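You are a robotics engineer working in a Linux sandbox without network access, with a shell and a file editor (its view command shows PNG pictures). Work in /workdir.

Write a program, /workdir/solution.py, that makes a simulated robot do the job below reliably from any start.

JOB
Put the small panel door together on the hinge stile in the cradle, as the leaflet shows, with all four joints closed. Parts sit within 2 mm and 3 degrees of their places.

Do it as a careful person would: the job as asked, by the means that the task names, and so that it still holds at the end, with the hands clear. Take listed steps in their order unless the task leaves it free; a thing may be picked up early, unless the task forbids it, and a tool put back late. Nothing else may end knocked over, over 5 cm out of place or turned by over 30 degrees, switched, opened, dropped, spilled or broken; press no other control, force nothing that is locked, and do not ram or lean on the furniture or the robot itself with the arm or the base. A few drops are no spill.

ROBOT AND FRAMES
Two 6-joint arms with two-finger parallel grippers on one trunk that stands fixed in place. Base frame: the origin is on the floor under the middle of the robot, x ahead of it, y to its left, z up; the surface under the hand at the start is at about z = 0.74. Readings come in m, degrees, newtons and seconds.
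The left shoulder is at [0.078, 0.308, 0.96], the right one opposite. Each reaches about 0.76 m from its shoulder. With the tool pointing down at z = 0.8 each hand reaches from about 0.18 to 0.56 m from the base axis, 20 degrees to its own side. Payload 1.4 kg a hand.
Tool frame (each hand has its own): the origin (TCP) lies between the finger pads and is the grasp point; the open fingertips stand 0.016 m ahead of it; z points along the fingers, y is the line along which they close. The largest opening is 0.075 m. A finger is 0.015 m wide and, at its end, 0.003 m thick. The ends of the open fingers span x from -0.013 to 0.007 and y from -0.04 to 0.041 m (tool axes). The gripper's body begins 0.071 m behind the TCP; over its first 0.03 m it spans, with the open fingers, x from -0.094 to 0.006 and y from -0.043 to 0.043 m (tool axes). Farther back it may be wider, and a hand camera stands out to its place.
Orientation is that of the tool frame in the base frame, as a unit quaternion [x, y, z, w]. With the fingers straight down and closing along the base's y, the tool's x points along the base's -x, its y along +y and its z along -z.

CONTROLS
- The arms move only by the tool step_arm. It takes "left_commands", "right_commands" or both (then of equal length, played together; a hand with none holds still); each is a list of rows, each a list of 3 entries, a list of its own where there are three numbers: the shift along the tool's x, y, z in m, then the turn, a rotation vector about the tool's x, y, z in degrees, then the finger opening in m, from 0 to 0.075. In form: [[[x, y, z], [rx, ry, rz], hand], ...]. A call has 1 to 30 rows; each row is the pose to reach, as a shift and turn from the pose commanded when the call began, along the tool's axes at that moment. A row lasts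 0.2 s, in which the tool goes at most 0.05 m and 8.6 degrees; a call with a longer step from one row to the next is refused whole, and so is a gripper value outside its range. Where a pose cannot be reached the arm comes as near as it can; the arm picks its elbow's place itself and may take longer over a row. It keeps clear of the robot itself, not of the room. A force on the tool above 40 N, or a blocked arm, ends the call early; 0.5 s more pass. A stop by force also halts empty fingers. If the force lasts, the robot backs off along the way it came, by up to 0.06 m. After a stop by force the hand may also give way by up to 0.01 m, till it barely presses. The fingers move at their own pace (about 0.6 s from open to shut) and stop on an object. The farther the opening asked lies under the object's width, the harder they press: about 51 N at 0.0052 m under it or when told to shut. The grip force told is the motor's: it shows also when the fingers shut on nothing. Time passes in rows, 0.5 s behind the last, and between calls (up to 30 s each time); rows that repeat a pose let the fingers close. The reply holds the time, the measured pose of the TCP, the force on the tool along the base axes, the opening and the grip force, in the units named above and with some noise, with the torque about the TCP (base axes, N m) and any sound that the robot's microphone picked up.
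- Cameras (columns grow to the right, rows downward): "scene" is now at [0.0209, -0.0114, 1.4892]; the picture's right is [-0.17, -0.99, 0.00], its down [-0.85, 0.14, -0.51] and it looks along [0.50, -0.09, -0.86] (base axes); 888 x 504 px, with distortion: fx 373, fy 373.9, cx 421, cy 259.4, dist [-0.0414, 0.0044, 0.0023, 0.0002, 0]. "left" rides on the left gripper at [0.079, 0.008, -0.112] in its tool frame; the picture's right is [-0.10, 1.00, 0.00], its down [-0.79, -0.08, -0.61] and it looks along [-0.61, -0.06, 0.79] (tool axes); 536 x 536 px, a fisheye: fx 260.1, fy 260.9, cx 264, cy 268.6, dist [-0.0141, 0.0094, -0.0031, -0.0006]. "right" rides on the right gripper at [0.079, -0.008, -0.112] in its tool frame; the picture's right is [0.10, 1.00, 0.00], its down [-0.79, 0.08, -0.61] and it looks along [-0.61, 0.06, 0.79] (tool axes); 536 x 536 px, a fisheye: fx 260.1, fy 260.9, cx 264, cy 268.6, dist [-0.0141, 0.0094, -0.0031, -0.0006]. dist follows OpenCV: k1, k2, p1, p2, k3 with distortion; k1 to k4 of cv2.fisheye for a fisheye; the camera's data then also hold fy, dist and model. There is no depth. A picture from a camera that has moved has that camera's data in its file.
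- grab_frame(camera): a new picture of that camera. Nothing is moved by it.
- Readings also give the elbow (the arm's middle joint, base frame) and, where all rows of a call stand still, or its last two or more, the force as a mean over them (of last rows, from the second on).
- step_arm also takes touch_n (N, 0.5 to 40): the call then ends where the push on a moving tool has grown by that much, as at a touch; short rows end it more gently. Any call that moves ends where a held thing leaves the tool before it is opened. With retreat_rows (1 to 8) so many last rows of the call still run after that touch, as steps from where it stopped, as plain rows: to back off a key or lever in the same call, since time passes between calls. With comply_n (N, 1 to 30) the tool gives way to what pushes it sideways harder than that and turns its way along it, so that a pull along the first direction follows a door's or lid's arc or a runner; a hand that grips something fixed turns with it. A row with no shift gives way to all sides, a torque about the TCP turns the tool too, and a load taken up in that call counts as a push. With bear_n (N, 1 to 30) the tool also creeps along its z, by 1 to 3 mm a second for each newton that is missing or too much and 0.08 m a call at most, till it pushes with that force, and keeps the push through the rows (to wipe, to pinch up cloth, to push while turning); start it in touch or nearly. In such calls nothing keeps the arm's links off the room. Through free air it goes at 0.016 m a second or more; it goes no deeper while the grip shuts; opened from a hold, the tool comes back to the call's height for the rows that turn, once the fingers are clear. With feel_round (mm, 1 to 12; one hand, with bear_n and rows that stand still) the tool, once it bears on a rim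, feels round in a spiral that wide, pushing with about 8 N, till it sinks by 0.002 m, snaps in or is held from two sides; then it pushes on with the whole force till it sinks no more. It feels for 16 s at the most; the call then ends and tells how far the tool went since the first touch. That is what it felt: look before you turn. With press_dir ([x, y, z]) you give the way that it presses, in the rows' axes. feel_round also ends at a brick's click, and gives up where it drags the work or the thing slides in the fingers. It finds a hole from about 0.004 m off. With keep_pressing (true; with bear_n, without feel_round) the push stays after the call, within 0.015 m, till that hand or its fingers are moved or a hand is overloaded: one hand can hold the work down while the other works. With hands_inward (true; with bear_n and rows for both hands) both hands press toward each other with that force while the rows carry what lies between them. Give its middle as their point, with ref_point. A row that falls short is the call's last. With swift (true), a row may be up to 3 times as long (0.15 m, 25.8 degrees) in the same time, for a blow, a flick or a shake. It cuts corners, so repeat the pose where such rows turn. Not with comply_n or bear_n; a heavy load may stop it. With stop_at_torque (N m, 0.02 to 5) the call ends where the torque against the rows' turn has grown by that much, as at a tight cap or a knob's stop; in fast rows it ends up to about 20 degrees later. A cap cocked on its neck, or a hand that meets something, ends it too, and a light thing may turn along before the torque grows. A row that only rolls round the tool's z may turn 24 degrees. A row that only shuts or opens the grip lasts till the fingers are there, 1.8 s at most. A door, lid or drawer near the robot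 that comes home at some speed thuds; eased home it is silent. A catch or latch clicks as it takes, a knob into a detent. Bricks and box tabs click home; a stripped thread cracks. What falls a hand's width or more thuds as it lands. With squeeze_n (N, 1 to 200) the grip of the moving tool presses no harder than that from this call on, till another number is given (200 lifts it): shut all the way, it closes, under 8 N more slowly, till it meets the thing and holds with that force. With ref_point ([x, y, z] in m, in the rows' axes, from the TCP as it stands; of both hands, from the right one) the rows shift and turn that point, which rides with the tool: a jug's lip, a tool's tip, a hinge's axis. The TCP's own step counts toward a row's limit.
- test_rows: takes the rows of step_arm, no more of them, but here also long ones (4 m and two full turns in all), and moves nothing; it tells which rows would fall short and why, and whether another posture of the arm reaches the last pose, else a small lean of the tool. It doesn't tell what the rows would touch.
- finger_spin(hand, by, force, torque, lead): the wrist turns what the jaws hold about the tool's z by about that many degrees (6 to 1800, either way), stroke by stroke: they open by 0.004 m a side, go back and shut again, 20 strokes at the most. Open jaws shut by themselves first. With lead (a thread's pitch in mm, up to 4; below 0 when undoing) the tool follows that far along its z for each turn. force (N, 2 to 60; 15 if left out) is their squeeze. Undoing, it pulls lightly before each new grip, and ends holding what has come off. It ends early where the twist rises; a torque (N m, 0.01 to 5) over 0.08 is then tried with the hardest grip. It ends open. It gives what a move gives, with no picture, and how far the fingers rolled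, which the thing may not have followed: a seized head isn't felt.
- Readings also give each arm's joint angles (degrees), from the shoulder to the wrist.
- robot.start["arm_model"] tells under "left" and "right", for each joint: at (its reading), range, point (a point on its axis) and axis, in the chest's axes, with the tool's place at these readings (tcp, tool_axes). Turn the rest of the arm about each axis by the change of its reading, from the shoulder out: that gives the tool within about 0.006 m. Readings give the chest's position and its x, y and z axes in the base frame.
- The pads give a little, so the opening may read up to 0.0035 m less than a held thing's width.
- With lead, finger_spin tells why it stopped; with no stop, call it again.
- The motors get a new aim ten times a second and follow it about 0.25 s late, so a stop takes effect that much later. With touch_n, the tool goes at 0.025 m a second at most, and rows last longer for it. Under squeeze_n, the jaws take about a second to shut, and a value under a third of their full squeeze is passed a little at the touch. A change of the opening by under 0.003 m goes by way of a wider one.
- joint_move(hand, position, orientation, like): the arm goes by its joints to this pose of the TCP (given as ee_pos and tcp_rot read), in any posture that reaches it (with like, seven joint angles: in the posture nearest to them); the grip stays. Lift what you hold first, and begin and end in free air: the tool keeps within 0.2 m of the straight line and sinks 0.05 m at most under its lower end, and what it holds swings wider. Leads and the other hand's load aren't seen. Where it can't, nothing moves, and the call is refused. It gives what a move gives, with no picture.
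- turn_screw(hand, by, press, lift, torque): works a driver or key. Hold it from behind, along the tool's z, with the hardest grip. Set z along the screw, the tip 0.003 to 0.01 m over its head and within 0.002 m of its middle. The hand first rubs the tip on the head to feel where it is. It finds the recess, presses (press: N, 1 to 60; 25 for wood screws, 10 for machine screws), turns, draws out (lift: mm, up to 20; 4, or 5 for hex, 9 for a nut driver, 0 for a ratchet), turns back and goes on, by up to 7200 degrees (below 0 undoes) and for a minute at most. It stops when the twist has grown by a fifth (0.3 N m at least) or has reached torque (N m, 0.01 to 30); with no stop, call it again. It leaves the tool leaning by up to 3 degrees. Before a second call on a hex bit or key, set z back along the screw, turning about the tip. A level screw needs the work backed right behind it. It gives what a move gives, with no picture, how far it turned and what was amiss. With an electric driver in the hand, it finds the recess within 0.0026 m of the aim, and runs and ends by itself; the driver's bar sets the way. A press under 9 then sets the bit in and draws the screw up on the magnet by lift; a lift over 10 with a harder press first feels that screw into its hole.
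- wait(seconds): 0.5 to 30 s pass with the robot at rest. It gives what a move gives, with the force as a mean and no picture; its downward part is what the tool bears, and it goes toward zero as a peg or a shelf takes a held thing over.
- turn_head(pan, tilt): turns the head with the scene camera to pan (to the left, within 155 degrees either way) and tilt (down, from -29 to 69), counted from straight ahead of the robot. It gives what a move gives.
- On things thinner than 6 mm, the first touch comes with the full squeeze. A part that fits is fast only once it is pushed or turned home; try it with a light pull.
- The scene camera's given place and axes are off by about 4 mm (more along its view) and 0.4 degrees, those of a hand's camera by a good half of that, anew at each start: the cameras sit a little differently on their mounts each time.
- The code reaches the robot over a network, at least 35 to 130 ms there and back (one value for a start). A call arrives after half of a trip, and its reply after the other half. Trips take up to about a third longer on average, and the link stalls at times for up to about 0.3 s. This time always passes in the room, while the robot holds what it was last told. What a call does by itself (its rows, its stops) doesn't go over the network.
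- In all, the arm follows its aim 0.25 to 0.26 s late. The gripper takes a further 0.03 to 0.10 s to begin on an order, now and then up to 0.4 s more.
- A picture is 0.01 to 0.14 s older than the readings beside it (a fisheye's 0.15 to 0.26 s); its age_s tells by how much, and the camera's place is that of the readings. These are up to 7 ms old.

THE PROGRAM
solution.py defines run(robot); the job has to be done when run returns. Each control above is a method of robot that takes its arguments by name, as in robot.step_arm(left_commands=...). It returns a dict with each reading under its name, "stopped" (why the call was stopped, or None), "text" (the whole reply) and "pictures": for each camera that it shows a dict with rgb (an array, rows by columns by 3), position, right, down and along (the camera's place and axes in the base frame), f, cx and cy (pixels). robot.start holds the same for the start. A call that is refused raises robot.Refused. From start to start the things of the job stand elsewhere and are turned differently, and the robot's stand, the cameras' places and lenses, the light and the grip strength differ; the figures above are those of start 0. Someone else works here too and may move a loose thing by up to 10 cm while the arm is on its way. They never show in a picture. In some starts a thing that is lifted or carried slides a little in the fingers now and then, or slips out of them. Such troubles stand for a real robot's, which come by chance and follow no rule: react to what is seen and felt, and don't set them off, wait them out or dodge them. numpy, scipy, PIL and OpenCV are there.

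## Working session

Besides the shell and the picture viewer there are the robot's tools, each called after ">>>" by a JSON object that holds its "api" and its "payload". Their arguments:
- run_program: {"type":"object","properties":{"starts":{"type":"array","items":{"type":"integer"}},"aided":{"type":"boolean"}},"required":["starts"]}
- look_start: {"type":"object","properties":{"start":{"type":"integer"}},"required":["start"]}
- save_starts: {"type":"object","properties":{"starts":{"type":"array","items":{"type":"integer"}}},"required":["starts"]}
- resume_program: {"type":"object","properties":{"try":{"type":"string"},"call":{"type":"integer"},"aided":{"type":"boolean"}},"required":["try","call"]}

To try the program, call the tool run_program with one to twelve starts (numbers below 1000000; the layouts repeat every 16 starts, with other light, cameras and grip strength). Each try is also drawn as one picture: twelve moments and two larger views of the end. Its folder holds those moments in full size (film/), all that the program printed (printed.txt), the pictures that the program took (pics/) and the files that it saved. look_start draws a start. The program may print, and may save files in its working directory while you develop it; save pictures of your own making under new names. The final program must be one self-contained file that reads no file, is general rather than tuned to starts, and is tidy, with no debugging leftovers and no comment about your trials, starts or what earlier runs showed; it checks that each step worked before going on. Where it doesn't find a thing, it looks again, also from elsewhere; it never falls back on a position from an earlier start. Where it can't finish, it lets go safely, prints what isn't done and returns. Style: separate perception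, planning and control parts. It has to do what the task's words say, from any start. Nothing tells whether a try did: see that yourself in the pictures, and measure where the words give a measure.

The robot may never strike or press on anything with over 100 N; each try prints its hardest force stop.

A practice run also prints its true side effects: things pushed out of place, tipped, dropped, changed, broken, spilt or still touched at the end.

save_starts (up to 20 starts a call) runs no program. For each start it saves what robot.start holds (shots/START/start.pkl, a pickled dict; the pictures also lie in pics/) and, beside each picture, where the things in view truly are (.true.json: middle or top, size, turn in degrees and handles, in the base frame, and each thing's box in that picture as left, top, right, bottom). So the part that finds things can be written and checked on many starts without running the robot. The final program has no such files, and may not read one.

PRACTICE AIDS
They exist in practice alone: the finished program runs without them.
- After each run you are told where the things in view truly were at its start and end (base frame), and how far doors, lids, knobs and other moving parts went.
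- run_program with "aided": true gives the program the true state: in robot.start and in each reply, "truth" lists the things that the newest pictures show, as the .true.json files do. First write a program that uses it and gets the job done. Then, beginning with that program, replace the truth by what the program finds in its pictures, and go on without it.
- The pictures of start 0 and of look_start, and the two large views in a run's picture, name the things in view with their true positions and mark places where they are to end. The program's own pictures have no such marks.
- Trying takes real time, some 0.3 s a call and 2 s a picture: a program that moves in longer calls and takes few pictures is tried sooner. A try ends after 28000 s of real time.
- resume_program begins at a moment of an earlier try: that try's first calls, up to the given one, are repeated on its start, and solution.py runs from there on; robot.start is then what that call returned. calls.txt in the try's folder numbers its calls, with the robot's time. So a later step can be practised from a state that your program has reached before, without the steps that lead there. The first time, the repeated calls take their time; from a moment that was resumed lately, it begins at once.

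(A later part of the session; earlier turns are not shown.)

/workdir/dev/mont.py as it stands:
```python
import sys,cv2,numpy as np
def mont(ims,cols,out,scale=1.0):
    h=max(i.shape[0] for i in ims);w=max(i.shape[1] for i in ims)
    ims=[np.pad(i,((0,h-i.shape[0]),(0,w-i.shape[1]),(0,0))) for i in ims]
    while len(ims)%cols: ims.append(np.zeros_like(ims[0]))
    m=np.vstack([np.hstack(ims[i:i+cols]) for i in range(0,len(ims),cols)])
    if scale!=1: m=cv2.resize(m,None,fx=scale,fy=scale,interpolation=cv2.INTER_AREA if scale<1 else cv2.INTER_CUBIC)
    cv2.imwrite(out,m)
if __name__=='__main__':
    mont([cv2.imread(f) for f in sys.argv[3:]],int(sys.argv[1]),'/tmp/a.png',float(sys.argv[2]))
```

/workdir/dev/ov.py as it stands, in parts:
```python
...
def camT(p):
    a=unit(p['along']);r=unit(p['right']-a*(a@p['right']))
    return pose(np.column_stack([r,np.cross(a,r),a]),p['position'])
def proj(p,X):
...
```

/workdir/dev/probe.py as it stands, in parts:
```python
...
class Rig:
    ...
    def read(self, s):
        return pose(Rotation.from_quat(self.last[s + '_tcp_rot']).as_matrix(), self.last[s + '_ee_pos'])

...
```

```bash
cd /workdir/dev && cat > p1_geo.py <<'E'
"""Assembles the panel door: both rails into the hinge stile, the panel between them, the plain stile on top."""
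import copy
import itertools

import cv2
import numpy as np
from scipy import ndimage
from scipy.spatial.transform import Rotation

# ======================================================================================================
# Geometry
# ======================================================================================================

EX, EY, UP = np.eye(3)
MM = 0.001
DEG = np.pi / 180


def unit(v):
    v = np.asarray(v, float)
    return v / np.linalg.norm(v)


def pose(R=None, p=(0, 0, 0)):
    T = np.eye(4)
    if R is not None:
        T[:3, :3] = R
    T[:3, 3] = p
    return T


def inv(T):
    return pose(T[:3, :3].T, -T[:3, :3].T @ T[:3, 3])


def rot(vector):
    return cv2.Rodrigues(np.asarray(vector, float))[0]


def rotvec(T):
    R = T[:3, :3]
    v = np.array([R[2, 1] - R[1, 2], R[0, 2] - R[2, 0], R[1, 0] - R[0, 1]]) / 2
    s, c = np.linalg.norm(v), (np.trace(R) - 1) / 2
    if c < -0.99:
        return Rotation.from_matrix(R).as_rotvec()
    return v * np.arctan2(s, c) / s if s > 1e-12 else v


def apply(T, points):
    return np.asarray(points, float) @ T[:3, :3].T + T[:3, 3]


def shifted(T, d):
    return pose(T[:3, :3], T[:3, 3] + d)


def turned(T, vector, about):
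    R = rot(vector)
    return pose(R @ T[:3, :3], about + R @ (T[:3, 3] - about))


def nudged(T, d):
    """T shifted by d[:3] and turned about its own origin by d[3:], both along the base axes."""
    return pose(rot(d[3:]) @ T[:3, :3], T[:3, 3] + d[:3])


def difference(A, B):
    """The nudge that takes B to A."""
    return np.concatenate([A[:3, 3] - B[:3, 3], rotvec(A[:3, :3] @ B[:3, :3].T)])


def apart(A, B):
    d = difference(A, B)
    return np.linalg.norm(d[:3]), np.linalg.norm(d[3:])


def blend(A, B, s):
    return nudged(A, s * difference(B, A))


def frame(p, z, y):
    z = unit(z)
    y = unit(np.asarray(y, float) - z * np.dot(y, z))
    return pose(np.column_stack([np.cross(y, z), y, z]), p)


def skew(v):
    return np.array([[0, -v[2], v[1]], [v[2], 0, -v[0]], [-v[1], v[0], 0]])


def spread(shift, turn, axes=None):
    """Covariance of a nudge from standard deviations in mm and degrees."""
    cov = np.diag(np.concatenate([np.ones(3) * shift * MM, np.ones(3) * turn * DEG]) ** 2)
    if axes is None:
        return cov
    Q = np.kron(np.eye(2), axes[:3, :3])
    return Q @ cov @ Q.T


E
cat > p2_parts.py <<'E'
# ======================================================================================================
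# The parts and their shapes
# ======================================================================================================

TABLE_Z = 0.74
WOOD, RED, WHITE = range(3)


def box(x, y, z):
    """Two corners from three ranges in mm; a single number stands for a range symmetric about zero."""
    return np.array([(-r, r) if np.isscalar(r) else r for r in (x, y, z)], float).T * MM


class Shape:
    """Blocks with slots cut out of them, kept as solid boxes and as sample points on edges and faces."""

    def __init__(self, blocks, slots=(), materials=None):
        self.blocks = np.array(blocks)
        self.slots = np.array(slots).reshape(-1, 2, 3)
        self.materials = np.array(materials or [WOOD] * len(blocks))
        self.bounds = np.array([self.blocks[:, 0].min(0), self.blocks[:, 1].max(0)])
        grid = [np.unique(np.concatenate([self.blocks, self.slots])[:, :, k].round(7)) for k in range(3)]
        middles = np.stack(np.meshgrid(*[(g[1:] + g[:-1]) / 2 for g in grid], indexing='ij'), -1)
        solid = self._within(self.blocks, middles).any(-1) & ~self._within(self.slots, middles).any(-1)
        self.boxes = self._merge(grid, solid.copy())
        self.lines = list(self._lines(grid, np.pad(solid, 1)))
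        self._sample_edges()
        self._sample_faces()

    @staticmethod
    def _within(boxes, points):
        return ((points[..., None, :] > boxes[:, 0]) & (points[..., None, :] < boxes[:, 1])).all(-1)

    @staticmethod
    def _merge(grid, solid):
        boxes = []
        while solid.any():
            lo = np.argwhere(solid)[0]
            hi = lo + 1
            for k in range(3):
                while hi[k] < solid.shape[k]:
                    more = hi + np.eye(3, dtype=int)[k]
                    if not solid[tuple(map(slice, lo, more))].all():
                        break
                    hi = more
            solid[tuple(map(slice, lo, hi))] = False
            boxes.append([[grid[k][c[k]] for k in range(3)] for c in (lo, hi)])
        return np.array(boxes)

    @staticmethod
    def _lines(grid, solid):
        """Yields each edge as its two ends, the normals of its two faces and whether it is convex."""
        axis = np.eye(3)
        for k in range(3):
            a, b = (k + 1) % 3, (k + 2) % 3
            cells = np.transpose(solid, (a, b, k))
            for i, j in itertools.product(range(len(grid[a])), range(len(grid[b]))):
                base, start = axis[a] * grid[a][i] + axis[b] * grid[b][j], 0
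                for around, run in itertools.groupby(map(tuple, cells[i:i + 2, j:j + 2, 1:-1].reshape(4, -1).T)):
                    end = start + len(list(run))
                    if sum(around) in (1, 3):
                        convex = sum(around) == 1
                        odd, s = around.index(convex), 1 if convex else -1
                        yield (base + axis[k] * grid[k][start], base + axis[k] * grid[k][end],
                               s * axis[a] * (1 - 2 * (odd // 2)), s * axis[b] * (1 - 2 * (odd % 2)), convex)
                    start = end

    def _material_at(self, point):
        return self.materials[self._within(self.blocks, point).argmax()]

    def _sample_edges(self):
        rows, e = [], 0.2 * MM
        for number, (p, q, n1, n2, convex) in enumerate(self.lines):
            middle, length = (p + q) / 2, np.linalg.norm(q - p)
            if convex:
                slotted = [self._within(self.slots, middle + e * (a - b)).any()
                           and self._within(self.blocks, middle + e * (a - b)).any() for a, b in ((n1, n2), (n2, n1))]
                if all(slotted):
                    continue
                dark = n1 * slotted[0] + n2 * slotted[1]
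                material = self._material_at(middle - e * (n1 + n2))
            else:
                first, second = self._material_at(middle + e * (n1 - n2)), self._material_at(middle + e * (n2 - n1))
                if first == second:
                    continue
                dark, material = np.zeros(3), min(first, second)
                if first != material:
                    n1, n2 = n2, n1
            count = max(1, int((length - 2 * MM) / (1.5 * MM)))
            for i in range(count):
                s = 0.5 + (i - (count - 1) / 2) * 1.5 * MM / length
                rows.append([*(p + s * (q - p)), *unit(q - p), *n1, *n2, *dark, convex, material, number, i - count // 2])
        rows = np.array(rows)
        self.points, self.along, self.n1, self.n2, self.dark = (rows[:, 3 * i:3 * i + 3] for i in range(5))
        self.convex = rows[:, 15] > 0
        self.material, self.line, self.order = rows[:, 16:].astype(int).T

    def _sample_faces(self):
        rows = []
        for (lo, hi), material in zip(self.blocks, self.materials):
            ticks = [np.linspace(a, b, 2 * max(1, round((b - a) / (9 * MM))) + 1)[1::2] for a, b in zip(lo, hi)]
            for k, side in itertools.product(range(3), (0, 1)):
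                normal = np.eye(3)[k] * (2 * side - 1)
                face = ticks[:k] + [[(lo, hi)[side][k]]] + ticks[k + 1:]
                rows += [[*p, *normal, material] for p in itertools.product(*face)]
        rows = np.array(rows)
        outside = ~self._within(self.blocks, rows[:, :3] + 0.1 * MM * rows[:, 3:6]).any(-1)
        rows = rows[outside & ~self._within(self.slots, rows[:, :3] - 0.1 * MM * rows[:, 3:6]).any(-1)]
        self.skin, self.skin_normal, self.skin_material = rows[:, :3], rows[:, 3:6], rows[:, 6].astype(int)

    def distance(self, points):
        """Signed distance from the outline, with the slots taken as filled."""
        d = np.abs(points[:, None] - self.blocks.mean(1)) - (self.blocks[:, 1] - self.blocks[:, 0]) / 2
        return (np.linalg.norm(np.maximum(d, 0), axis=-1) + np.minimum(d.max(-1), 0)).min(1)

    def hides(self, eye, points):
        """Which of the points lie behind solid wood as seen from the eye."""
        ray = points - eye
        ray = np.where(np.abs(ray) < 1e-9, 1e-9, ray)[:, None]
        a, b = (self.boxes[:, 0] - eye) / ray, (self.boxes[:, 1] - eye) / ray
        enter, leave = np.minimum(a, b).max(-1), np.maximum(a, b).min(-1)
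        return ((enter < leave) & (enter < 1) & (leave > 0)).any(1)


CRADLE = Shape([box(160, 40, (-57, -22)), box(140, 9.5, (-22, 0))], [box(132, 3.5, (-8, 1))], [RED, WOOD])
RAIL = Shape([box(22.5, 9.5, 55), box(14.5, 3.3, 77)], [box((14.5, 23), 3.5, 56)])
PANEL = Shape([box(102, 3, 62)], materials=[WHITE])
STILE = Shape([box(140, 9.5, 22.5)], [box(132, 3.5, (-23, -14.5))])
RAIL_REST = Shape([box(45, 75, 15)], [box(15.5, (36, 44), (-8, 16)), box(15.5, (-44, -36), (-8, 16))])
PANEL_REST = Shape([box(60, 75, 15)], [box(61, (36, 44), (-7, 16)), box(61, (-50, -30), (3, 16))])


class Body:
    """A thing with its estimated pose."""

    def __init__(self, name, shape, T):
        self.name, self.shape, self.T = name, shape, T

    def at(self, T):
        return Body(self.name, self.shape, T)


E
cat > p3_vision.py <<'E'
# ======================================================================================================
# Perception: pictures, and fitting shapes to them
# ======================================================================================================

def smooth_step(x, lo, hi):
    return np.clip((x - lo) / (hi - lo), 0, 1)


def sample(image, pixels):
    """Bilinear values of an image at an array of pixel positions."""
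    flat = pixels.reshape(-1, 2).astype(np.float32)
    padded = np.zeros((-(-max(len(flat), 1) // 1024) * 1024, 2), np.float32)
    padded[:len(flat)] = flat
    values = cv2.remap(image, padded.reshape(-1, 1024, 2), None, cv2.INTER_LINEAR, borderMode=cv2.BORDER_REPLICATE)
    return values.reshape(len(padded), -1)[:len(flat)].reshape(pixels.shape[:-1] + image.shape[2:])


class View:
    """One picture with its camera model, its estimated pose T and maps of what each pixel may show."""

    def __init__(self, picture, table_tint=None):
        self.lens = picture
        along = unit(picture['along'])
        right = unit(picture['right'] - along * (along @ picture['right']))
        self.read = pose(np.column_stack([right, np.cross(along, right), along]), picture['position'])
        self.T = self.read.copy()
        rgb = picture['rgb'].astype(np.float32)
        self.size = np.array(rgb.shape[1::-1])
        self.free = np.zeros(rgb.shape[:2], np.float32)
        self.free[3:-3, 3:-3] = 1
        if picture['model'] == 'fisheye':
            self.free *= ndimage.binary_erosion(ndimage.binary_fill_holes(cv2.medianBlur(picture['rgb'], 5).max(-1) > 7), iterations=5)
        self.colour = rgb @ np.array([[.33, 1, .5], [.34, -1, .5], [.33, 0, -1]], np.float32)
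        soft = np.log(cv2.GaussianBlur(rgb, (0, 0), 0.7) + 3)
        tint = np.dstack([soft[..., 0] - soft[..., 1], soft[..., 2] - soft[..., 1], soft[..., 1]])
        self.tint = self._table_tint(tint) if table_tint is None else table_tint
        self.redness, blueness, light = np.moveaxis(tint - self.tint.astype(np.float32), -1, 0)
        ratio = -blueness / np.maximum(self.redness, 0.05)
        self.table = 1 - smooth_step(self.redness, 0.05, 0.11)
        red = smooth_step(self.redness, 0.28, 0.4) * (1 - smooth_step(ratio, 0.24, 0.36)) * (1 - smooth_step(light, 0.0, 0.3))
        wood = smooth_step(self.redness, 0.12, 0.22) * smooth_step(-blueness, 0.02, 0.08) * (1 - red)
        white = (1 - self.table) * (1 - red) * (1 - wood) * smooth_step(light, -0.6, -0.25)
        self.maps = np.dstack([wood, red, white]).astype(np.float32)

    def _table_tint(self, tint):
        """The colour of the green bench top, against which all other colours are judged."""
        usable = tint[(self.free > 0) & (tint[..., 2] > np.log(45))]
        green = usable[:, 0] + 0.5 * usable[:, 1]
        return np.median(usable[green < np.percentile(green, 4) + 0.03], axis=0)

    def image_of(self, points):
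        """Pixels of points given in the camera's own frame."""
        lens, k = self.lens, self.lens['dist']
        x, y, z = np.moveaxis(points, -1, 0)
        if lens['model'] == 'fisheye':
            r = np.hypot(x, y) + 1e-12
            t = np.minimum(np.arctan2(r, z), 1.6)
            s = t * (1 + t * t * (k[0] + t * t * (k[1] + t * t * (k[2] + t * t * k[3])))) / r
            u, v = x * s, y * s
        else:
            z = np.maximum(z, np.hypot(x, y) / 2.2 + 1e-9)
            x, y = x / z, y / z
            r2 = x * x + y * y
            s = 1 + r2 * (k[0] + r2 * (k[1] + r2 * k[4]))
            u, v = x * s + 2 * k[2] * x * y + k[3] * (r2 + 2 * x * x), y * s + k[2] * (r2 + 2 * y * y) + 2 * k[3] * x * y
        return np.stack([lens['f'] * u + lens['cx'], lens['fy'] * v + lens['cy']], -1)

    def project(self, points):
        return self.image_of((points - self.T[:3, 3]) @ self.T[:3, :3])

    def rays(self, pixels):
        """Unit directions in the base frame through the pixels."""
        lens = self.lens
        K = np.array([[lens['f'], 0, lens['cx']], [0, lens['fy'], lens['cy']], [0, 0, 1.0]])
        undistort = cv2.fisheye.undistortPoints if lens['model'] == 'fisheye' else cv2.undistortPoints
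        flat = undistort(np.asarray(pixels, float).reshape(-1, 1, 2), K, np.asarray(lens['dist'], float))[:, 0]
        d = np.column_stack([flat, np.ones(len(flat))])
        return d / np.linalg.norm(d, axis=1, keepdims=True) @ self.T[:3, :3].T

    def on_plane(self, pixels, z):
        d = self.rays(pixels)
        return self.T[:3, 3] + d * ((z - self.T[2, 3]) / np.minimum(d[:, 2], -1e-3))[:, None]

    def cover(self, outlines, margin):
        """Marks the convex outlines, given as pixels, as hidden."""
        hidden = np.zeros(self.free.shape, np.uint8)
        for pixels in outlines:
            cv2.fillConvexPoly(hidden, cv2.convexHull(np.round(pixels).astype(np.int32)), 1)
        self.free *= cv2.dilate(hidden, cv2.getStructuringElement(cv2.MORPH_ELLIPSE, (2 * margin + 1,) * 2)) == 0

    def unhidden(self, points, bodies):
        seen = np.ones(len(points), bool)
        for body in bodies:
            back = inv(body.T)
            seen[seen] = ~body.shape.hides(apply(back, self.T[:3, 3]), apply(back, points[seen]))
        return seen


class Edges:
    """The edge points of one body that a view should show, and what is to be expected across each."""

    def __init__(self, view, body, bodies, spacing=4.0, masked=True):
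        self.view, self.body = view, body
        shape, R, eye = body.shape, body.T[:3, :3], view.T[:3, 3]
        points = apply(body.T, shape.points)
        sight = eye - points
        sight /= np.linalg.norm(sight, axis=1, keepdims=True)
        n1, n2 = shape.n1 @ R.T, shape.n2 @ R.T
        f1, f2 = (n1 * sight).sum(1), (n2 * sight).sum(1)
        pixels = view.project(points)
        tangent = view.project(points + 1.5 * MM * shape.along @ R.T) - pixels
        pitch = np.linalg.norm(tangent, axis=1) + 1e-6
        stride = 2 ** np.round(np.log2(np.maximum(spacing / pitch, 1))).astype(int)
        keep = (shape.order % stride == 0) & (pitch > 0.25) & np.where(shape.convex, np.maximum(f1, f2), np.minimum(f1, f2)).clip(0).astype(bool)
        if masked:
            keep &= sample(view.free, pixels) > 0.99
        keep[keep] = view.unhidden((points + 0.15 * MM * (n1 + n2))[keep], bodies)
        self.index = np.flatnonzero(keep)
        self.local, self.pixels, self.material = shape.points[keep], pixels[keep], shape.material[keep]
        self.tangent = tangent[keep] / pitch[keep, None]
        self.normal = self.tangent[:, ::-1] * [1, -1]
        points, n1, n2, convex = points[keep], n1[keep], n2[keep], shape.convex[keep]

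        def across(direction):
            return np.sign(((view.project(points + 0.1 * MM * direction) - self.pixels) * self.normal).sum(1))

        self.dark = across(shape.dark[keep] @ R.T) * shape.dark[keep].any(1)
        outline = ~convex | (np.minimum(f1, f2)[keep] <= 0.03)
        self.outward = across(np.where(convex[:, None], n1 + n2, -n1)) * outline * (self.dark == 0)
        self.grazing = np.minimum(np.abs(f1), np.abs(f2))[keep]

    def __len__(self):
        return len(self.local)

    def measure(self, reach):
        """Finds, within reach pixels across each edge point, the strongest steps of colour."""
        view = self.view
        offsets = np.arange(-reach - 2, reach + 2.01, 0.5)
        across = self.pixels[:, None] + offsets[:, None] * self.normal[:, None]
        strip = across[:, :, None] + np.array([-1.4, 0, 1.4])[:, None] * self.tangent[:, None, None]
        colour = sample(view.colour, strip).mean(2)
        step = colour[:, 3:-1] - colour[:, 1:-3] + 0.6 * (colour[:, 4:] - colour[:, :-4])
        size = np.sqrt((step ** 2) @ np.array([1, 2.5, 1.5], np.float32))
        peak = (size[:, 1:-1] > size[:, :-2]) & (size[:, 1:-1] >= size[:, 2:])
        bend = np.minimum(size[:, :-2] - 2 * size[:, 1:-1] + size[:, 2:], -1e-6)
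        place = offsets[3:-3] + 0.25 * np.clip((size[:, :-2] - size[:, 2:]) / bend, -1, 1)
        contrast = size[:, 1:-1] / (colour[:, 3:-3, 0] + 30)
        strength = contrast ** 2 / (contrast ** 2 + 0.2 ** 2)
        kind = np.take_along_axis(sample(view.maps, across), self.material[:, None, None], 2)[..., 0]
        leaving = (kind[:, :-6] - kind[:, 6:]) * self.outward[:, None]
        inner = np.where(self.outward[:, None] > 0, kind[:, :-6], kind[:, 6:])
        factor = np.where(self.outward[:, None] != 0, np.clip(0.15 + 0.35 * inner + 0.5 * leaving, 0.02, 1),
                          0.1 + 0.4 * np.minimum(kind[:, :-6], kind[:, 6:]))
        darker = -step[:, 1:-1, 0] * self.dark[:, None]
        factor = np.where(self.dark[:, None] != 0, np.where(darker > 0, 0.9, 0.02), factor)
        self.strength = strength * factor * peak * (sample(view.free, across[:, 3:-3]) > 0.99)
        best = np.argsort(-self.strength, axis=1)[:, :4]
        self.strength, self.place = np.take_along_axis(self.strength, best, 1), np.take_along_axis(place, best, 1)

    def residuals(self, width):
        """Distance to the likeliest step across each point, and how far it can be trusted."""
        points = apply(self.body.T, self.local)
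        gap = self.place - ((self.view.project(points) - self.pixels) * self.normal).sum(1)[:, None]
        weight = self.strength * np.exp(-0.5 * (gap / width) ** 2)
        best = weight.argmax(1)[:, None]
        return points, np.take_along_axis(gap, best, 1)[:, 0], np.take_along_axis(weight, best, 1)[:, 0]

    def gradient(self, points):
        """Pixels across the edge per metre that a point moves along the base axes."""
        here = self.view.project(points)
        return np.stack([((self.view.project(points + 1e-5 * e) - here) * self.normal).sum(1) for e in np.eye(3)], 1) / 1e-5

    def support(self):
        """Mean agreement of the outline and the slot rims with the picture, from 0 to 1."""
        telling = (self.outward != 0) | (self.dark != 0)
        return float(self.residuals(0.8)[2][telling].mean()) if telling.any() else 0.0


class Fit:
    """Adjusts the poses of bodies and views together until the bodies' edges match the pictures."""

    def __init__(self, views, bodies, others=()):
        self.views, self.bodies, self.all = list(views), list(bodies), list(bodies) + list(others)
        self.nodes, self.priors, self.edges = [], [], []

    def loosen(self, node, cov, T=None, base=None):
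        """Lets a pose vary about T, which is given in the frame of base if there is one."""
        if node not in self.nodes:
            self.nodes.append(node)
        if T is None:
            T = node.T.copy() if base is None else inv(base.T) @ node.T
        self.priors.append((node, base, T, np.linalg.inv(cov)))
        return self

    def _columns(self, node):
        start = 6 * self.nodes.index(node)
        return slice(start, start + 6)

    def _step(self, width):
        n = 6 * len(self.nodes)
        H, g = np.zeros((n, n)), np.zeros(n)
        for edges in self.edges:
            points, gap, weight = edges.residuals(width)
            slope = edges.gradient(points)
            J = np.zeros((len(points), n))
            for node, sign in ((edges.body, 1), (edges.view, -1)):
                if node in self.nodes:
                    J[:, self._columns(node)] = sign * np.hstack([slope, np.cross(points - node.T[:3, 3], slope)])
            weighted = J.T * weight / max(width, 0.8) ** 2
            H += weighted @ J
            g += weighted @ gap
        self.seen = H.copy()
        self.strain = 0.0
        for node, base, T, information in self.priors:
            error = difference(T if base is None else base.T @ T, node.T)
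            J = np.zeros((6, n))
            J[:, self._columns(node)] = np.eye(6)
            if base in self.nodes:
                lever = skew(node.T[:3, 3] - base.T[:3, 3])
                J[:, self._columns(base)] = -np.block([[np.eye(3), -lever], [np.zeros((3, 3)), np.eye(3)]])
            H += J.T @ information @ J
            g += J.T @ information @ error
            self.strain += error @ information @ error
        self.cov = np.linalg.inv(H)
        for node, d in zip(self.nodes, (self.cov @ g).reshape(-1, 6)):
            node.T = nudged(node.T, d)

    def solve(self, widths=(3, 2, 1.2, 0.8)):
        for width in widths:
            self.edges = [e for v in self.views for b in self.bodies if len(e := Edges(v, b, self.all))]
            for edges in self.edges:
                edges.measure(np.ceil(2.5 * width))
            for _ in range(4):
                self._step(width)
        return self

    def support(self, body=None, view=None):
        """Agreement with the pictures, from 0 to 1, and the number of edge points it rests on."""
        chosen = [e for e in self.edges if body in (None, e.body) and view in (None, e.view)]
        counts = [np.count_nonzero((e.outward != 0) | (e.dark != 0)) for e in chosen]
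        return sum(e.support() * n for e, n in zip(chosen, counts)) / max(sum(counts), 1), sum(counts)

    def covariance(self, node):
        return self.cov[self._columns(node), self._columns(node)]


def search(node, cov, views, bodies, others=(), keep=3, seed=0):
    """Coarse poses for one view or one body, drawn from cov, at which the bodies' colours match the pictures best."""
    random, origin = np.random.default_rng(seed), node.T[:3, 3]
    root, sets = np.linalg.cholesky(cov), []
    for view, body in itertools.product(views, bodies):
        edges = Edges(view, body, [*bodies, *others], spacing=7.0, masked=False)
        rim = edges.outward != 0
        if rim.any():
            sets.append((view, apply(body.T, edges.local[rim]), (edges.normal * edges.outward[:, None])[rim], edges.material[rim]))
    if not sets:
        return [node.T.copy()]
    blurred = {}

    def score(draws, blur):
        d = draws @ root.T
        R = Rotation.from_rotvec(d[:, 3:]).as_matrix()
        total = -0.15 * (draws ** 2).sum(1)
        for view, points, outward, material in sets:
            if node is view:
                moved = np.einsum('kpi,kij->kpj', points - origin - d[:, None, :3], R) + origin
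            else:
                moved = np.einsum('pj,kij->kpi', points - origin, R) + origin + d[:, None, :3]
            pixels = view.project(moved)
            if (view, blur) not in blurred:
                blurred[view, blur] = cv2.GaussianBlur((view.maps - 0.4) * view.free[..., None], (0, 0), blur)
            inner, outer = (np.take_along_axis(sample(blurred[view, blur], pixels + s * blur * outward), material[None, :, None], 2)[..., 0]
                            for s in (-1.2, 1.2))
            total = total + (inner - 0.8 * outer).sum(1)
        return total

    draws = np.vstack([np.zeros(6), random.normal(size=(900, 6)) * random.uniform(0.4, 1.3, (900, 1))])
    for blur, scale, survivors in ((5.0, 0.35, 16), (3.0, 0.2, 12), (3.0, 0.1, 10), (1.6, 0.06, 10), (1.6, 0.03, 10)):
        best = draws[np.argsort(-score(draws, blur))[:survivors]]
        draws = np.vstack([best, np.repeat(best, 25, 0) + scale * random.normal(size=(25 * survivors, 6))])
    found = []
    for draw in draws[np.argsort(-score(draws, 1.6))[:60]]:
        if len(found) < keep and all(np.linalg.norm(draw - other) > 0.3 for other in found):
            found.append(draw)
    return [nudged(node.T, root @ draw) for draw in found]


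E
cat > dv.py <<'E'
import glob,os,pickle,sys,json,time
_d=os.path.dirname(os.path.abspath(__file__))
for _f in sorted(glob.glob(_d+'/p[0-9]_*.py')): exec(compile(open(_f).read(),_f,'exec'))
from mont import mont
np.set_printoptions(precision=2,suppress=True,linewidth=170)
def show(view,bodies,S=2,crop=None,others=(),pad=25):
    im=view.lens['rgb'][...,::-1].copy()
    im[view.free<.5]=(im[view.free<.5]*.6+[60,0,40]).astype(np.uint8)
    im=cv2.resize(im,None,fx=S,fy=S,interpolation=cv2.INTER_CUBIC);allp=[]
    for b in bodies:
        e=Edges(view,b,[*bodies,*others],spacing=3)
        if not len(e): continue
        e.measure(3);_,gap,w=e.residuals(.8);allp.append(e.pixels)
        for u,ww in zip(e.pixels,w):
            cv2.circle(im,tuple(np.round(((u+.5)*S-.5)*16).astype(int)),16,(255,255,0) if ww>.15 else (255,0,255),-1,cv2.LINE_AA,4)
    if crop is True and allp:
        a=np.vstack(allp);lo=np.maximum(a.min(0)-pad,0).astype(int);hi=(a.max(0)+pad).astype(int);crop=(*lo,*hi)
    if crop and crop is not True: im=im[int(crop[1]*S):int(crop[3]*S),int(crop[0]*S):int(crop[2]*S)]
    return im
def fitto(im,w,h):
    s=min(w/im.shape[1],h/im.shape[0]);return cv2.resize(im,None,fx=s,fy=s,interpolation=cv2.INTER_AREA if s<1 else cv2.INTER_CUBIC)
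def frames(run,cam=None):
    L=pickle.load(open(glob.glob(f'{_d}/../runs/{run}*/log.pkl')[0],'rb'));last=None;out=[]
    for n,kw,r in L:
        if 'left_ee_pos' in r: last=r
        for c,p in r.get('pictures',{}).items():
            if cam in (None,c): out.append((c,p,last,kw))
    return out
E
cat > t.py <<'E'
from dv import *
F=frames('004','right');ims=[]
def hulls(w):
    out=[]
    for s in (1,-1):
        h=w/2
        tip=[(x,s*(h+y),16) for x in (-8,7) for y in (0,3)];mid=[(x,s*(h+y),-25) for x in (-42,7) for y in (0,12)];base=[(x,s*(h+y),-60) for x in (-70,7) for y in (0,27)];b2=[(x,s*(h+y),-70) for x in (-75,7) for y in (0,27)]
        out+=[tip+mid,mid+base+b2]
    out.append([(x,y,z) for x in (-94,6) for y in (-43,43) for z in (-71,-95)])
    out.append([(x,y,z) for x in (-74,-12) for y in (-31,31) for z in (-95,-160)])
    return [np.array(h)*MM for h in out]
for i in (0,2,3,4):
    c,p,last,kw=F[i];v=View(p)
    Tt=pose(Rotation.from_quat(last['right_tcp_rot']).as_matrix(),last['right_ee_pos'])
    im=cv2.resize((p['rgb'][...,::-1]/255)**.6*255,None,fx=1.5,fy=1.5).astype(np.uint8)
    for h in hulls(last['right_grip_width']*1000):
        h=np.vstack([np.linspace(a,b,6) for a,b in itertools.combinations(h,2)])
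        cv2.polylines(im,[cv2.convexHull(np.round(v.project(apply(Tt,h))*1.5).astype(np.int32))],True,(0,255,255))
    ims.append(im[280:])
    if i==0: print((inv(Tt)@v.T).round(4).tolist())
mont(ims,2,'/tmp/a.png')
E
python3 t.py
```

```text
[[0.0952, -0.7884, -0.6077, 0.0793], [0.9955, 0.0749, 0.0588, -0.009], [-0.0008, -0.6105, 0.792, -0.113], [0.0, 0.0, 0.0, 1.0]]
```

View /tmp/a.png

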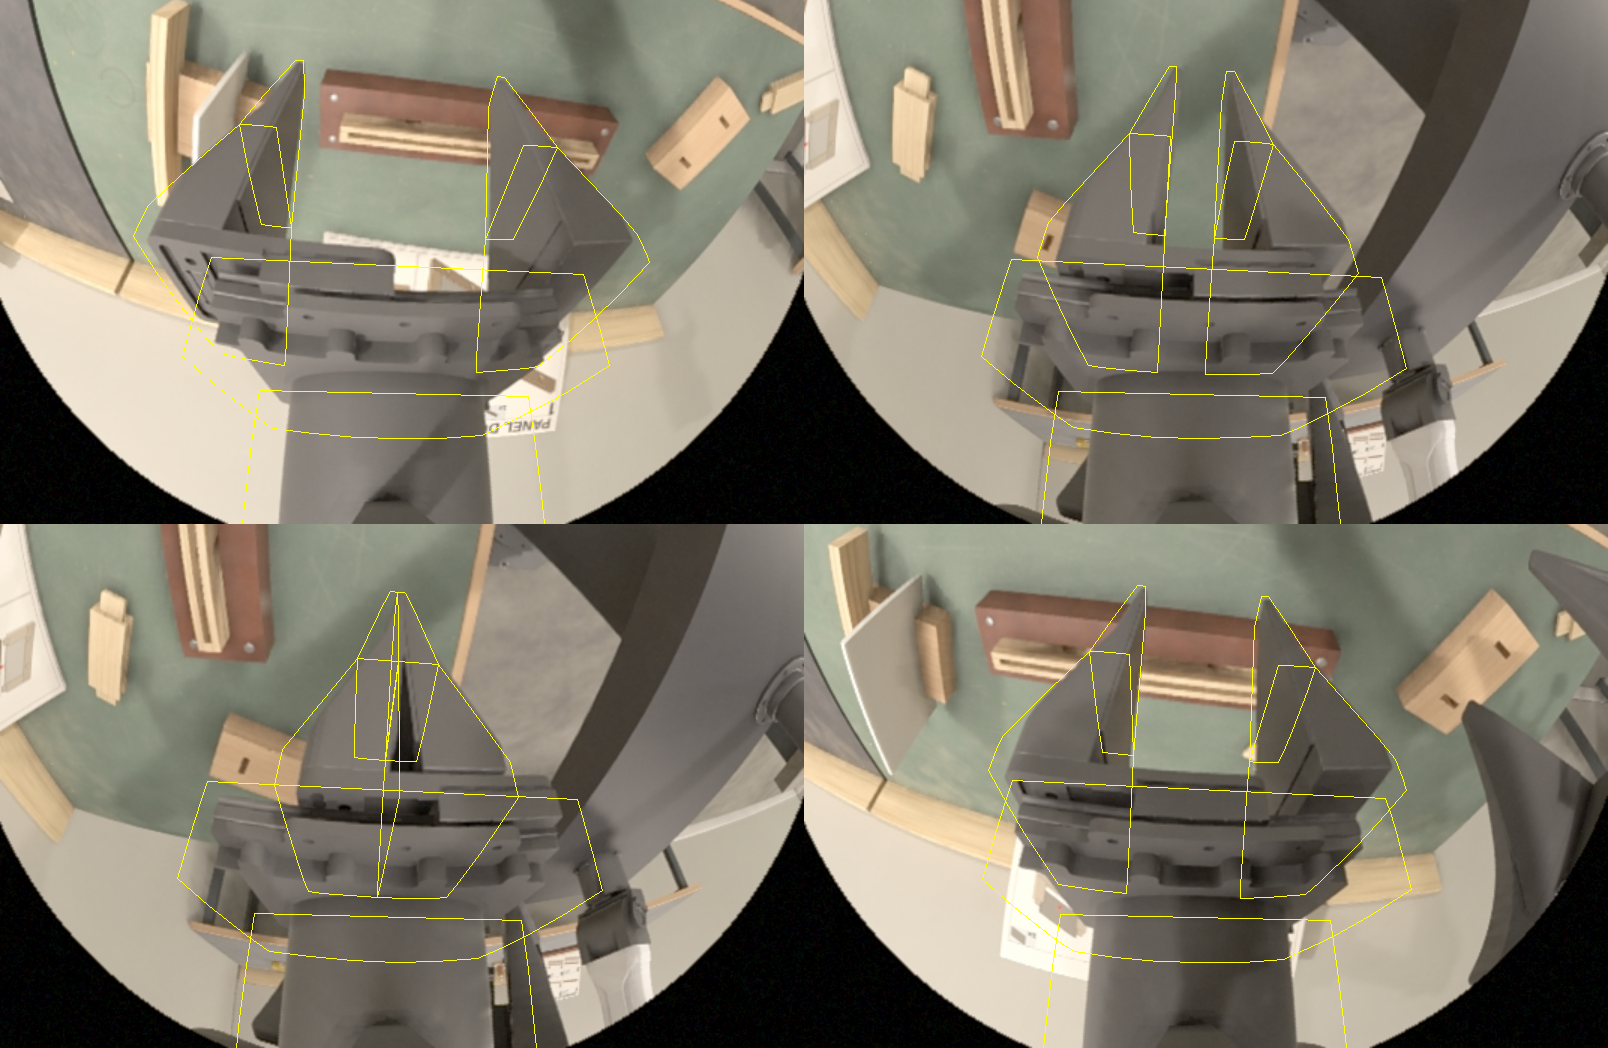

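```bash
cd /workdir/dev && mv p3_vision.py p4_vision.py && cat > p3_robot.py <<'E'
# ======================================================================================================
# The robot's build: kinematics and outline
# ======================================================================================================

SIDES = {'left': 1.0, 'right': -1.0}
Q_LOW = np.array([-148, -88, 2, -88, 2, -118]) * DEG
Q_HIGH = np.array([173, 118, 175, 88, 178, 118]) * DEG
Q_ZERO = np.array([0, 0, 90, 0, 90, 0]) * DEG
UPPER_ARM, FOREARM, FOREARM_SET = 0.264, np.hypot(0.245, 0.06), np.arctan2(0.06, 0.245)
WRIST = np.array([-0.044, 0, -0.1663])
OPEN = 0.075


def chain(side, q):
    """The tool's pose, and a point on and the direction of each joint's axis."""
    s = SIDES[side]
    anchors = np.array([[.06, 0, .96], [.08, 0, .96], [.08, 0, 1.224], [.325, 0, 1.284], [.399, 0, 1.284], [.4343, 0, 1.284]]) + 0.3 * s * EY
    T, points, axes = np.eye(4), [], []
    for p, a, angle in zip(anchors, (-s * UP, EY, EY, EY, s * UP, -s * EX), q - Q_ZERO):
        points.append(apply(T, p))
        axes.append(T[:3, :3] @ a)
        R = rot(a * angle)
        T = T @ pose(R, p - R @ p)
    return T @ pose([[0, 0, 1], [0, 1, 0], [-1, 0, 0]], [.5653, .3 * s, 1.24]), np.array(points), np.array(axes)


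def forward(side, q):
    return chain(side, q)[0]


def jacobian(side, q, point=None):
    """Nudge of a point riding with the tool per radian of each joint."""
    T, points, axes = chain(side, q)
    return np.vstack([np.cross(axes, (T[:3, 3] if point is None else point) - points).T, axes.T])


def joints(side, T):
    """Joint angles for a tool pose or a stack of them; NaN where the arm is too short."""
    s = SIDES[side]
    x, z = T[..., :3, 0], T[..., :3, 2]
    w = T[..., :3, 3] + T[..., :3, :3] @ WRIST - [.06, .3 * s, .96]
    heading = np.arctan2(w[..., 1], w[..., 0])
    c, n = np.cos(heading), np.sin(heading)
    pitch = np.arctan2(-z[..., 2], z[..., 0] * c + z[..., 1] * n)
    swing = np.arcsin(np.clip(z[..., 1] * c - z[..., 0] * n, -1, 1))
    top = np.stack([c * np.sin(pitch), n * np.sin(pitch), np.cos(pitch)], -1)
    roll = np.arctan2(-(np.cross(top, x) * z).sum(-1), -(top * x).sum(-1))
    out = np.hypot(w[..., 0], w[..., 1]) - .02 - .074 * np.cos(pitch)
    high = w[..., 2] + .074 * np.sin(pitch)
    d = np.hypot(out, high)
    d = np.where((d < UPPER_ARM + FOREARM - 1e-6) & (d > 0.05), d, np.nan)
    shoulder = np.arctan2(out, high) - np.arccos((UPPER_ARM ** 2 + d * d - FOREARM ** 2) / (2 * UPPER_ARM * d))
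    elbow = np.pi - np.arccos((UPPER_ARM ** 2 + FOREARM ** 2 - d * d) / (2 * UPPER_ARM * FOREARM)) + FOREARM_SET
    return np.stack([-s * heading, shoulder, elbow, pitch - shoulder - elbow + np.pi / 2, np.pi / 2 + s * swing, -s * roll], -1)


def slack(q):
    """Degrees that the joints have left to their limits, the stretched elbow included."""
    room = np.minimum(q - Q_LOW, Q_HIGH - q)
    room[..., 2] = np.minimum(room[..., 2], 0.5 * (q[..., 2] - FOREARM_SET) - 6 * DEG)
    return np.nan_to_num(room.min(-1) / DEG, nan=-99.0)


def camera_mount(side):
    s = SIDES[side]
    return frame([0.079, 0.0083 * s, -0.1125], [-0.6077, -0.0588 * s, 0.792], [-0.7884, -0.0749 * s, -0.6105])


def hand_outline(width):
    """Convex pieces of the fingers and the gripper's body, as corner points in the tool frame."""
    def section(s, z, back, thick):
        return [(x, s * (width / 2 / MM + y), z) for x in (-back, 7) for y in (0, thick)]

    pieces = []
    for s in (1, -1):
        pieces += [section(s, 16, 8, 3) + section(s, -25, 42, 11), section(s, -25, 42, 11) + section(s, -62, 70, 24) + section(s, -70, 75, 24)]
    pieces.append(list(itertools.product((-94, 6), (-43, 43), (-63, -95))))
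    pieces.append(list(itertools.product((-74, -14), (-30, 30), (-95, -170))))
    return [np.array(piece) * MM for piece in pieces]


def wire(corners, count=5):
    """Points along all chords of a convex piece, so that its outline stays right in a fisheye."""
    return np.vstack([np.linspace(a, b, count) for a, b in itertools.combinations(corners, 2)])


E
cat >> dv.py <<'E'
def mkview(c,p,last):
    v=View(p);v.side=None if c=='scene' else c
    if v.side:
        v.q=joints(c,v.read@inv(camera_mount(c)))
        v.cover([v.image_of(apply(inv(camera_mount(c)),wire(h))) for h in hand_outline(last[c+'_grip_width'])],3)
    return v
def armcov(v,deg=2.):
    J=jacobian(v.side,v.q,v.T[:3,3]);return J@np.diag((np.array([.5,.5,.5,1,1,1])*deg*DEG)**2)@J.T+spread(2,.3)
def localize(v,bodies,cov,others=()):
    T0=v.T.copy();best=None
    for T in search(v,cov,[v],bodies,others):
        v.T=T;f=Fit([v],bodies,others).loosen(v,cov,T0).solve();s=f.support()
        if best is None or s[0]*s[1]>best[0]: best=(s[0]*s[1],v.T,s,f)
    v.T=best[1];return best[2]
def dims(fits,shape,fixed,names=None):
    """joint solve of plane offsets of a shape"""
    planes=sorted({(k,round(p[k]*1000,2)) for p,q,n1,n2,c in shape.lines for k in range(3) if p[k]==q[k]})
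    P=len(planes);H=np.eye(P)*1e4;g=np.zeros(P)
    for f in fits:
        n=6*len(f.nodes);A=np.zeros((n+P,n+P));b=np.zeros(n+P);A[:n,:n]=np.linalg.inv(f.cov)-f.seen
        for e in f.edges:
            pts,gap,w=e.residuals(1.2);sl=e.gradient(pts);J=np.zeros((len(pts),n+P))
            for node,sg in ((e.body,1),(e.view,-1)):
                if node in f.nodes: J[:,f._columns(node)]=sg*np.hstack([sl,np.cross(pts-node.T[:3,3],sl)])
            if e.body.shape is shape:
                loc=sl@e.body.T[:3,:3]
                for j,(k,c) in enumerate(planes):
                    m=(np.abs(e.local[:,k]*1000-c)<1e-3)&(shape.along[e.index,k]==0);J[m,n+j]=loc[m,k]
            A+=(J.T*w)@J/.36;b+=(J.T*w)@gap/.36
        K=A[n:,:n]@np.linalg.inv(A[:n,:n]);H+=A[n:,n:]-K@A[:n,n:];g+=b[n:]-K@b[:n]
    for j,p in enumerate(planes):
        if p in fixed: H[j,j]+=1e12
    C=np.linalg.inv(H);d=C@g
    print('  '.join(f"{'xyz'[k]}{c:g}:{c+x*1e3:.2f}({s*1e3:.2f})" for (k,c),x,s in zip(planes,d,np.sqrt(np.diag(C)))))
E
cat > t.py <<'E'
from dv import *
F=frames('004','right')[1:]+frames('003','right')[1:]+frames('004','left')[1:3]
cr=Body('cradle',CRADLE,pose(rot(UP*-90*DEG),[.5,-.11,.797]));ims=[];fits=[]
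for c,p,last,kw in F:
    v=mkview(c,p,last);t=time.time();s=localize(v,[cr],armcov(v))
    d=difference(v.T,v.read);dq=np.linalg.solve(jacobian(c,v.q,v.T[:3,3]),d)
    print(c,'%.2f %d'%s,d[:3]*1e3,d[3:]/DEG,'q',np.round(v.q/DEG).astype(int))
    ims.append(fitto(show(v,[cr],2,True),530,300))
    if s[0]>.3: fits.append(Fit([v],[cr]).loosen(v,armcov(v),v.read).solve((1.5,1)))
dims(fits,CRADLE,[(0,-140),(0,140),(1,-9.5),(2,0)])
mont(ims[:18],3,'/tmp/a.png')
E
time python3 t.py
```

```text
right 0.61 225 [ 0.93 -8.2   1.68] [-2.61  0.73  2.22] q [35 33 74 72 90 34]
right 0.64 393 [ 8.01 -9.62  6.  ] [-3.35  0.71  1.55] q [ 43  32  77  71  90 -45]
right 0.65 393 [ 7.81 -9.42  6.1 ] [-3.38  0.74  1.59] q [ 43  32  77  71  90 -46]
right 0.57 207 [  0.09 -10.42   0.97] [-2.52  0.74  2.66] q [35 33 75 72 90 36]
right 0.48 450 [  7.14 -10.71  -0.01] [-2.85  2.51  1.64] q [ 30  19 105  32 103  29]
right 0.52 406 [  5.3   -1.31 -10.  ] [-2.34  1.83  0.7 ] q [ 15   6 127   4 102  12]
right 0.57 361 [ 11.1   -1.71 -12.81] [-2.33  2.56 -0.32] q [ 18   6 153 -52 108   6]
right 0.56 433 [  7.13 -16.22  -0.7 ] [-4.08  3.08  0.98] q [ 46  26 104   6 126  31]
right 0.70 275 [ 2.6  -2.28  0.69] [-1.93  2.34  1.18] q [  4  36  63  75  46 -82]
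right 0.71 297 [ 4.81 -8.13  0.02] [-2.39  2.34  0.76] q [ 14  37  77  51  46 -69]
right 0.69 159 [ 2.44 -5.11 -3.62] [-2.04  2.2   0.63] q [  9  34  77  51  29 -69]
right 0.62 336 [ 5.45 -0.43  3.1 ] [-2.68  2.01  1.16] q [ 13  31  87  58  73 -75]
right 0.59 259 [0.04 6.51 5.1 ] [-2.82  2.02  1.03] q [ 7 25 78 78 90  8]
right 0.57 222 [-1.12  9.55  2.69] [-0.58  2.79  0.65] q [-18  24  90  46  85 -15]
right 0.60 210 [-0.63  0.16  4.59] [-1.54  2.92  0.89] q [  2  27  86  45 111   3]
right 0.48 123 [-2.61  6.53  2.28] [-0.09  2.64  0.06] q [-28  32  78  46  79 -23]
right 0.52 254 [ 1.62  4.99 -4.51] [-2.81  1.04  1.07] q [15 23 84 73 90 16]
right 0.33 161 [-2.57  1.01  3.8 ] [-3.34  2.46  1.57] q [ 28  26 130   1 103  26]
right 0.33 160 [-2.45  1.31  5.98] [-3.5   2.16  1.69] q [ 28  26 130   0 104  26]
right 0.33 147 [-2.99  1.25  5.75] [-3.48  2.14  1.7 ] q [ 28  26 130   1 105  26]
right 0.32 228 [ 0.45 -7.96 -3.94] [-2.8   0.95  2.34] q [ 29  21 129   8 104  26]
right 0.47 175 [ 1.79 -6.69  1.87] [-2.32  0.97  2.18] q [29 29 90 60 90 28]
right 0.56 427 [ 1.91 -0.41  4.24] [-2.31  1.6   1.96] q [23 52 56 71 90 23]
right 0.53 533 [0.72 1.49 3.78] [-2.63  1.71  1.7 ] q [22 64 41 75 90 22]
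right 0.52 441 [3.07 2.78 4.89] [-2.72  2.31  1.16] q [10 55 60 66 90 10]
right 0.55 453 [-0.61 -6.75  1.66] [-3.12  1.21  1.73] q [33 65 38 72 93 32]
right 0.50 495 [-7.01 -5.9  -7.47] [-4.34  3.85  1.49] q [27 69 29 77 88 27]
left 0.45 234 [-12.44  16.33   5.2 ] [0.98 4.43 5.05] q [ 31   4 115  29  55 -37]
left 0.45 243 [-11.9    1.56   2.34] [0.52 4.14 4.62] q [ 31   4 115  29  55 -37]
x-160:-161.89(0.30)  x-140:-140.00(0.00)  x-132:-131.78(0.50)  x132:132.04(0.28)  x140:140.00(0.00)  x160:161.44(0.18)  y-40:-39.89(0.05)  y-9.5:-9.50(0.00)  y-3.5:-2.96(0.03)  y3.5:3.80(0.04)  y9.5:10.34(0.05)  y40:40.71(0.09)  z-57:-56.18(0.14)  z-22:-22.80(0.06)  z-8:-8.00(10.00)  z0:-0.00(0.00)
real	0m22.244s
user	0m20.972s
sys	0m1.279s
```

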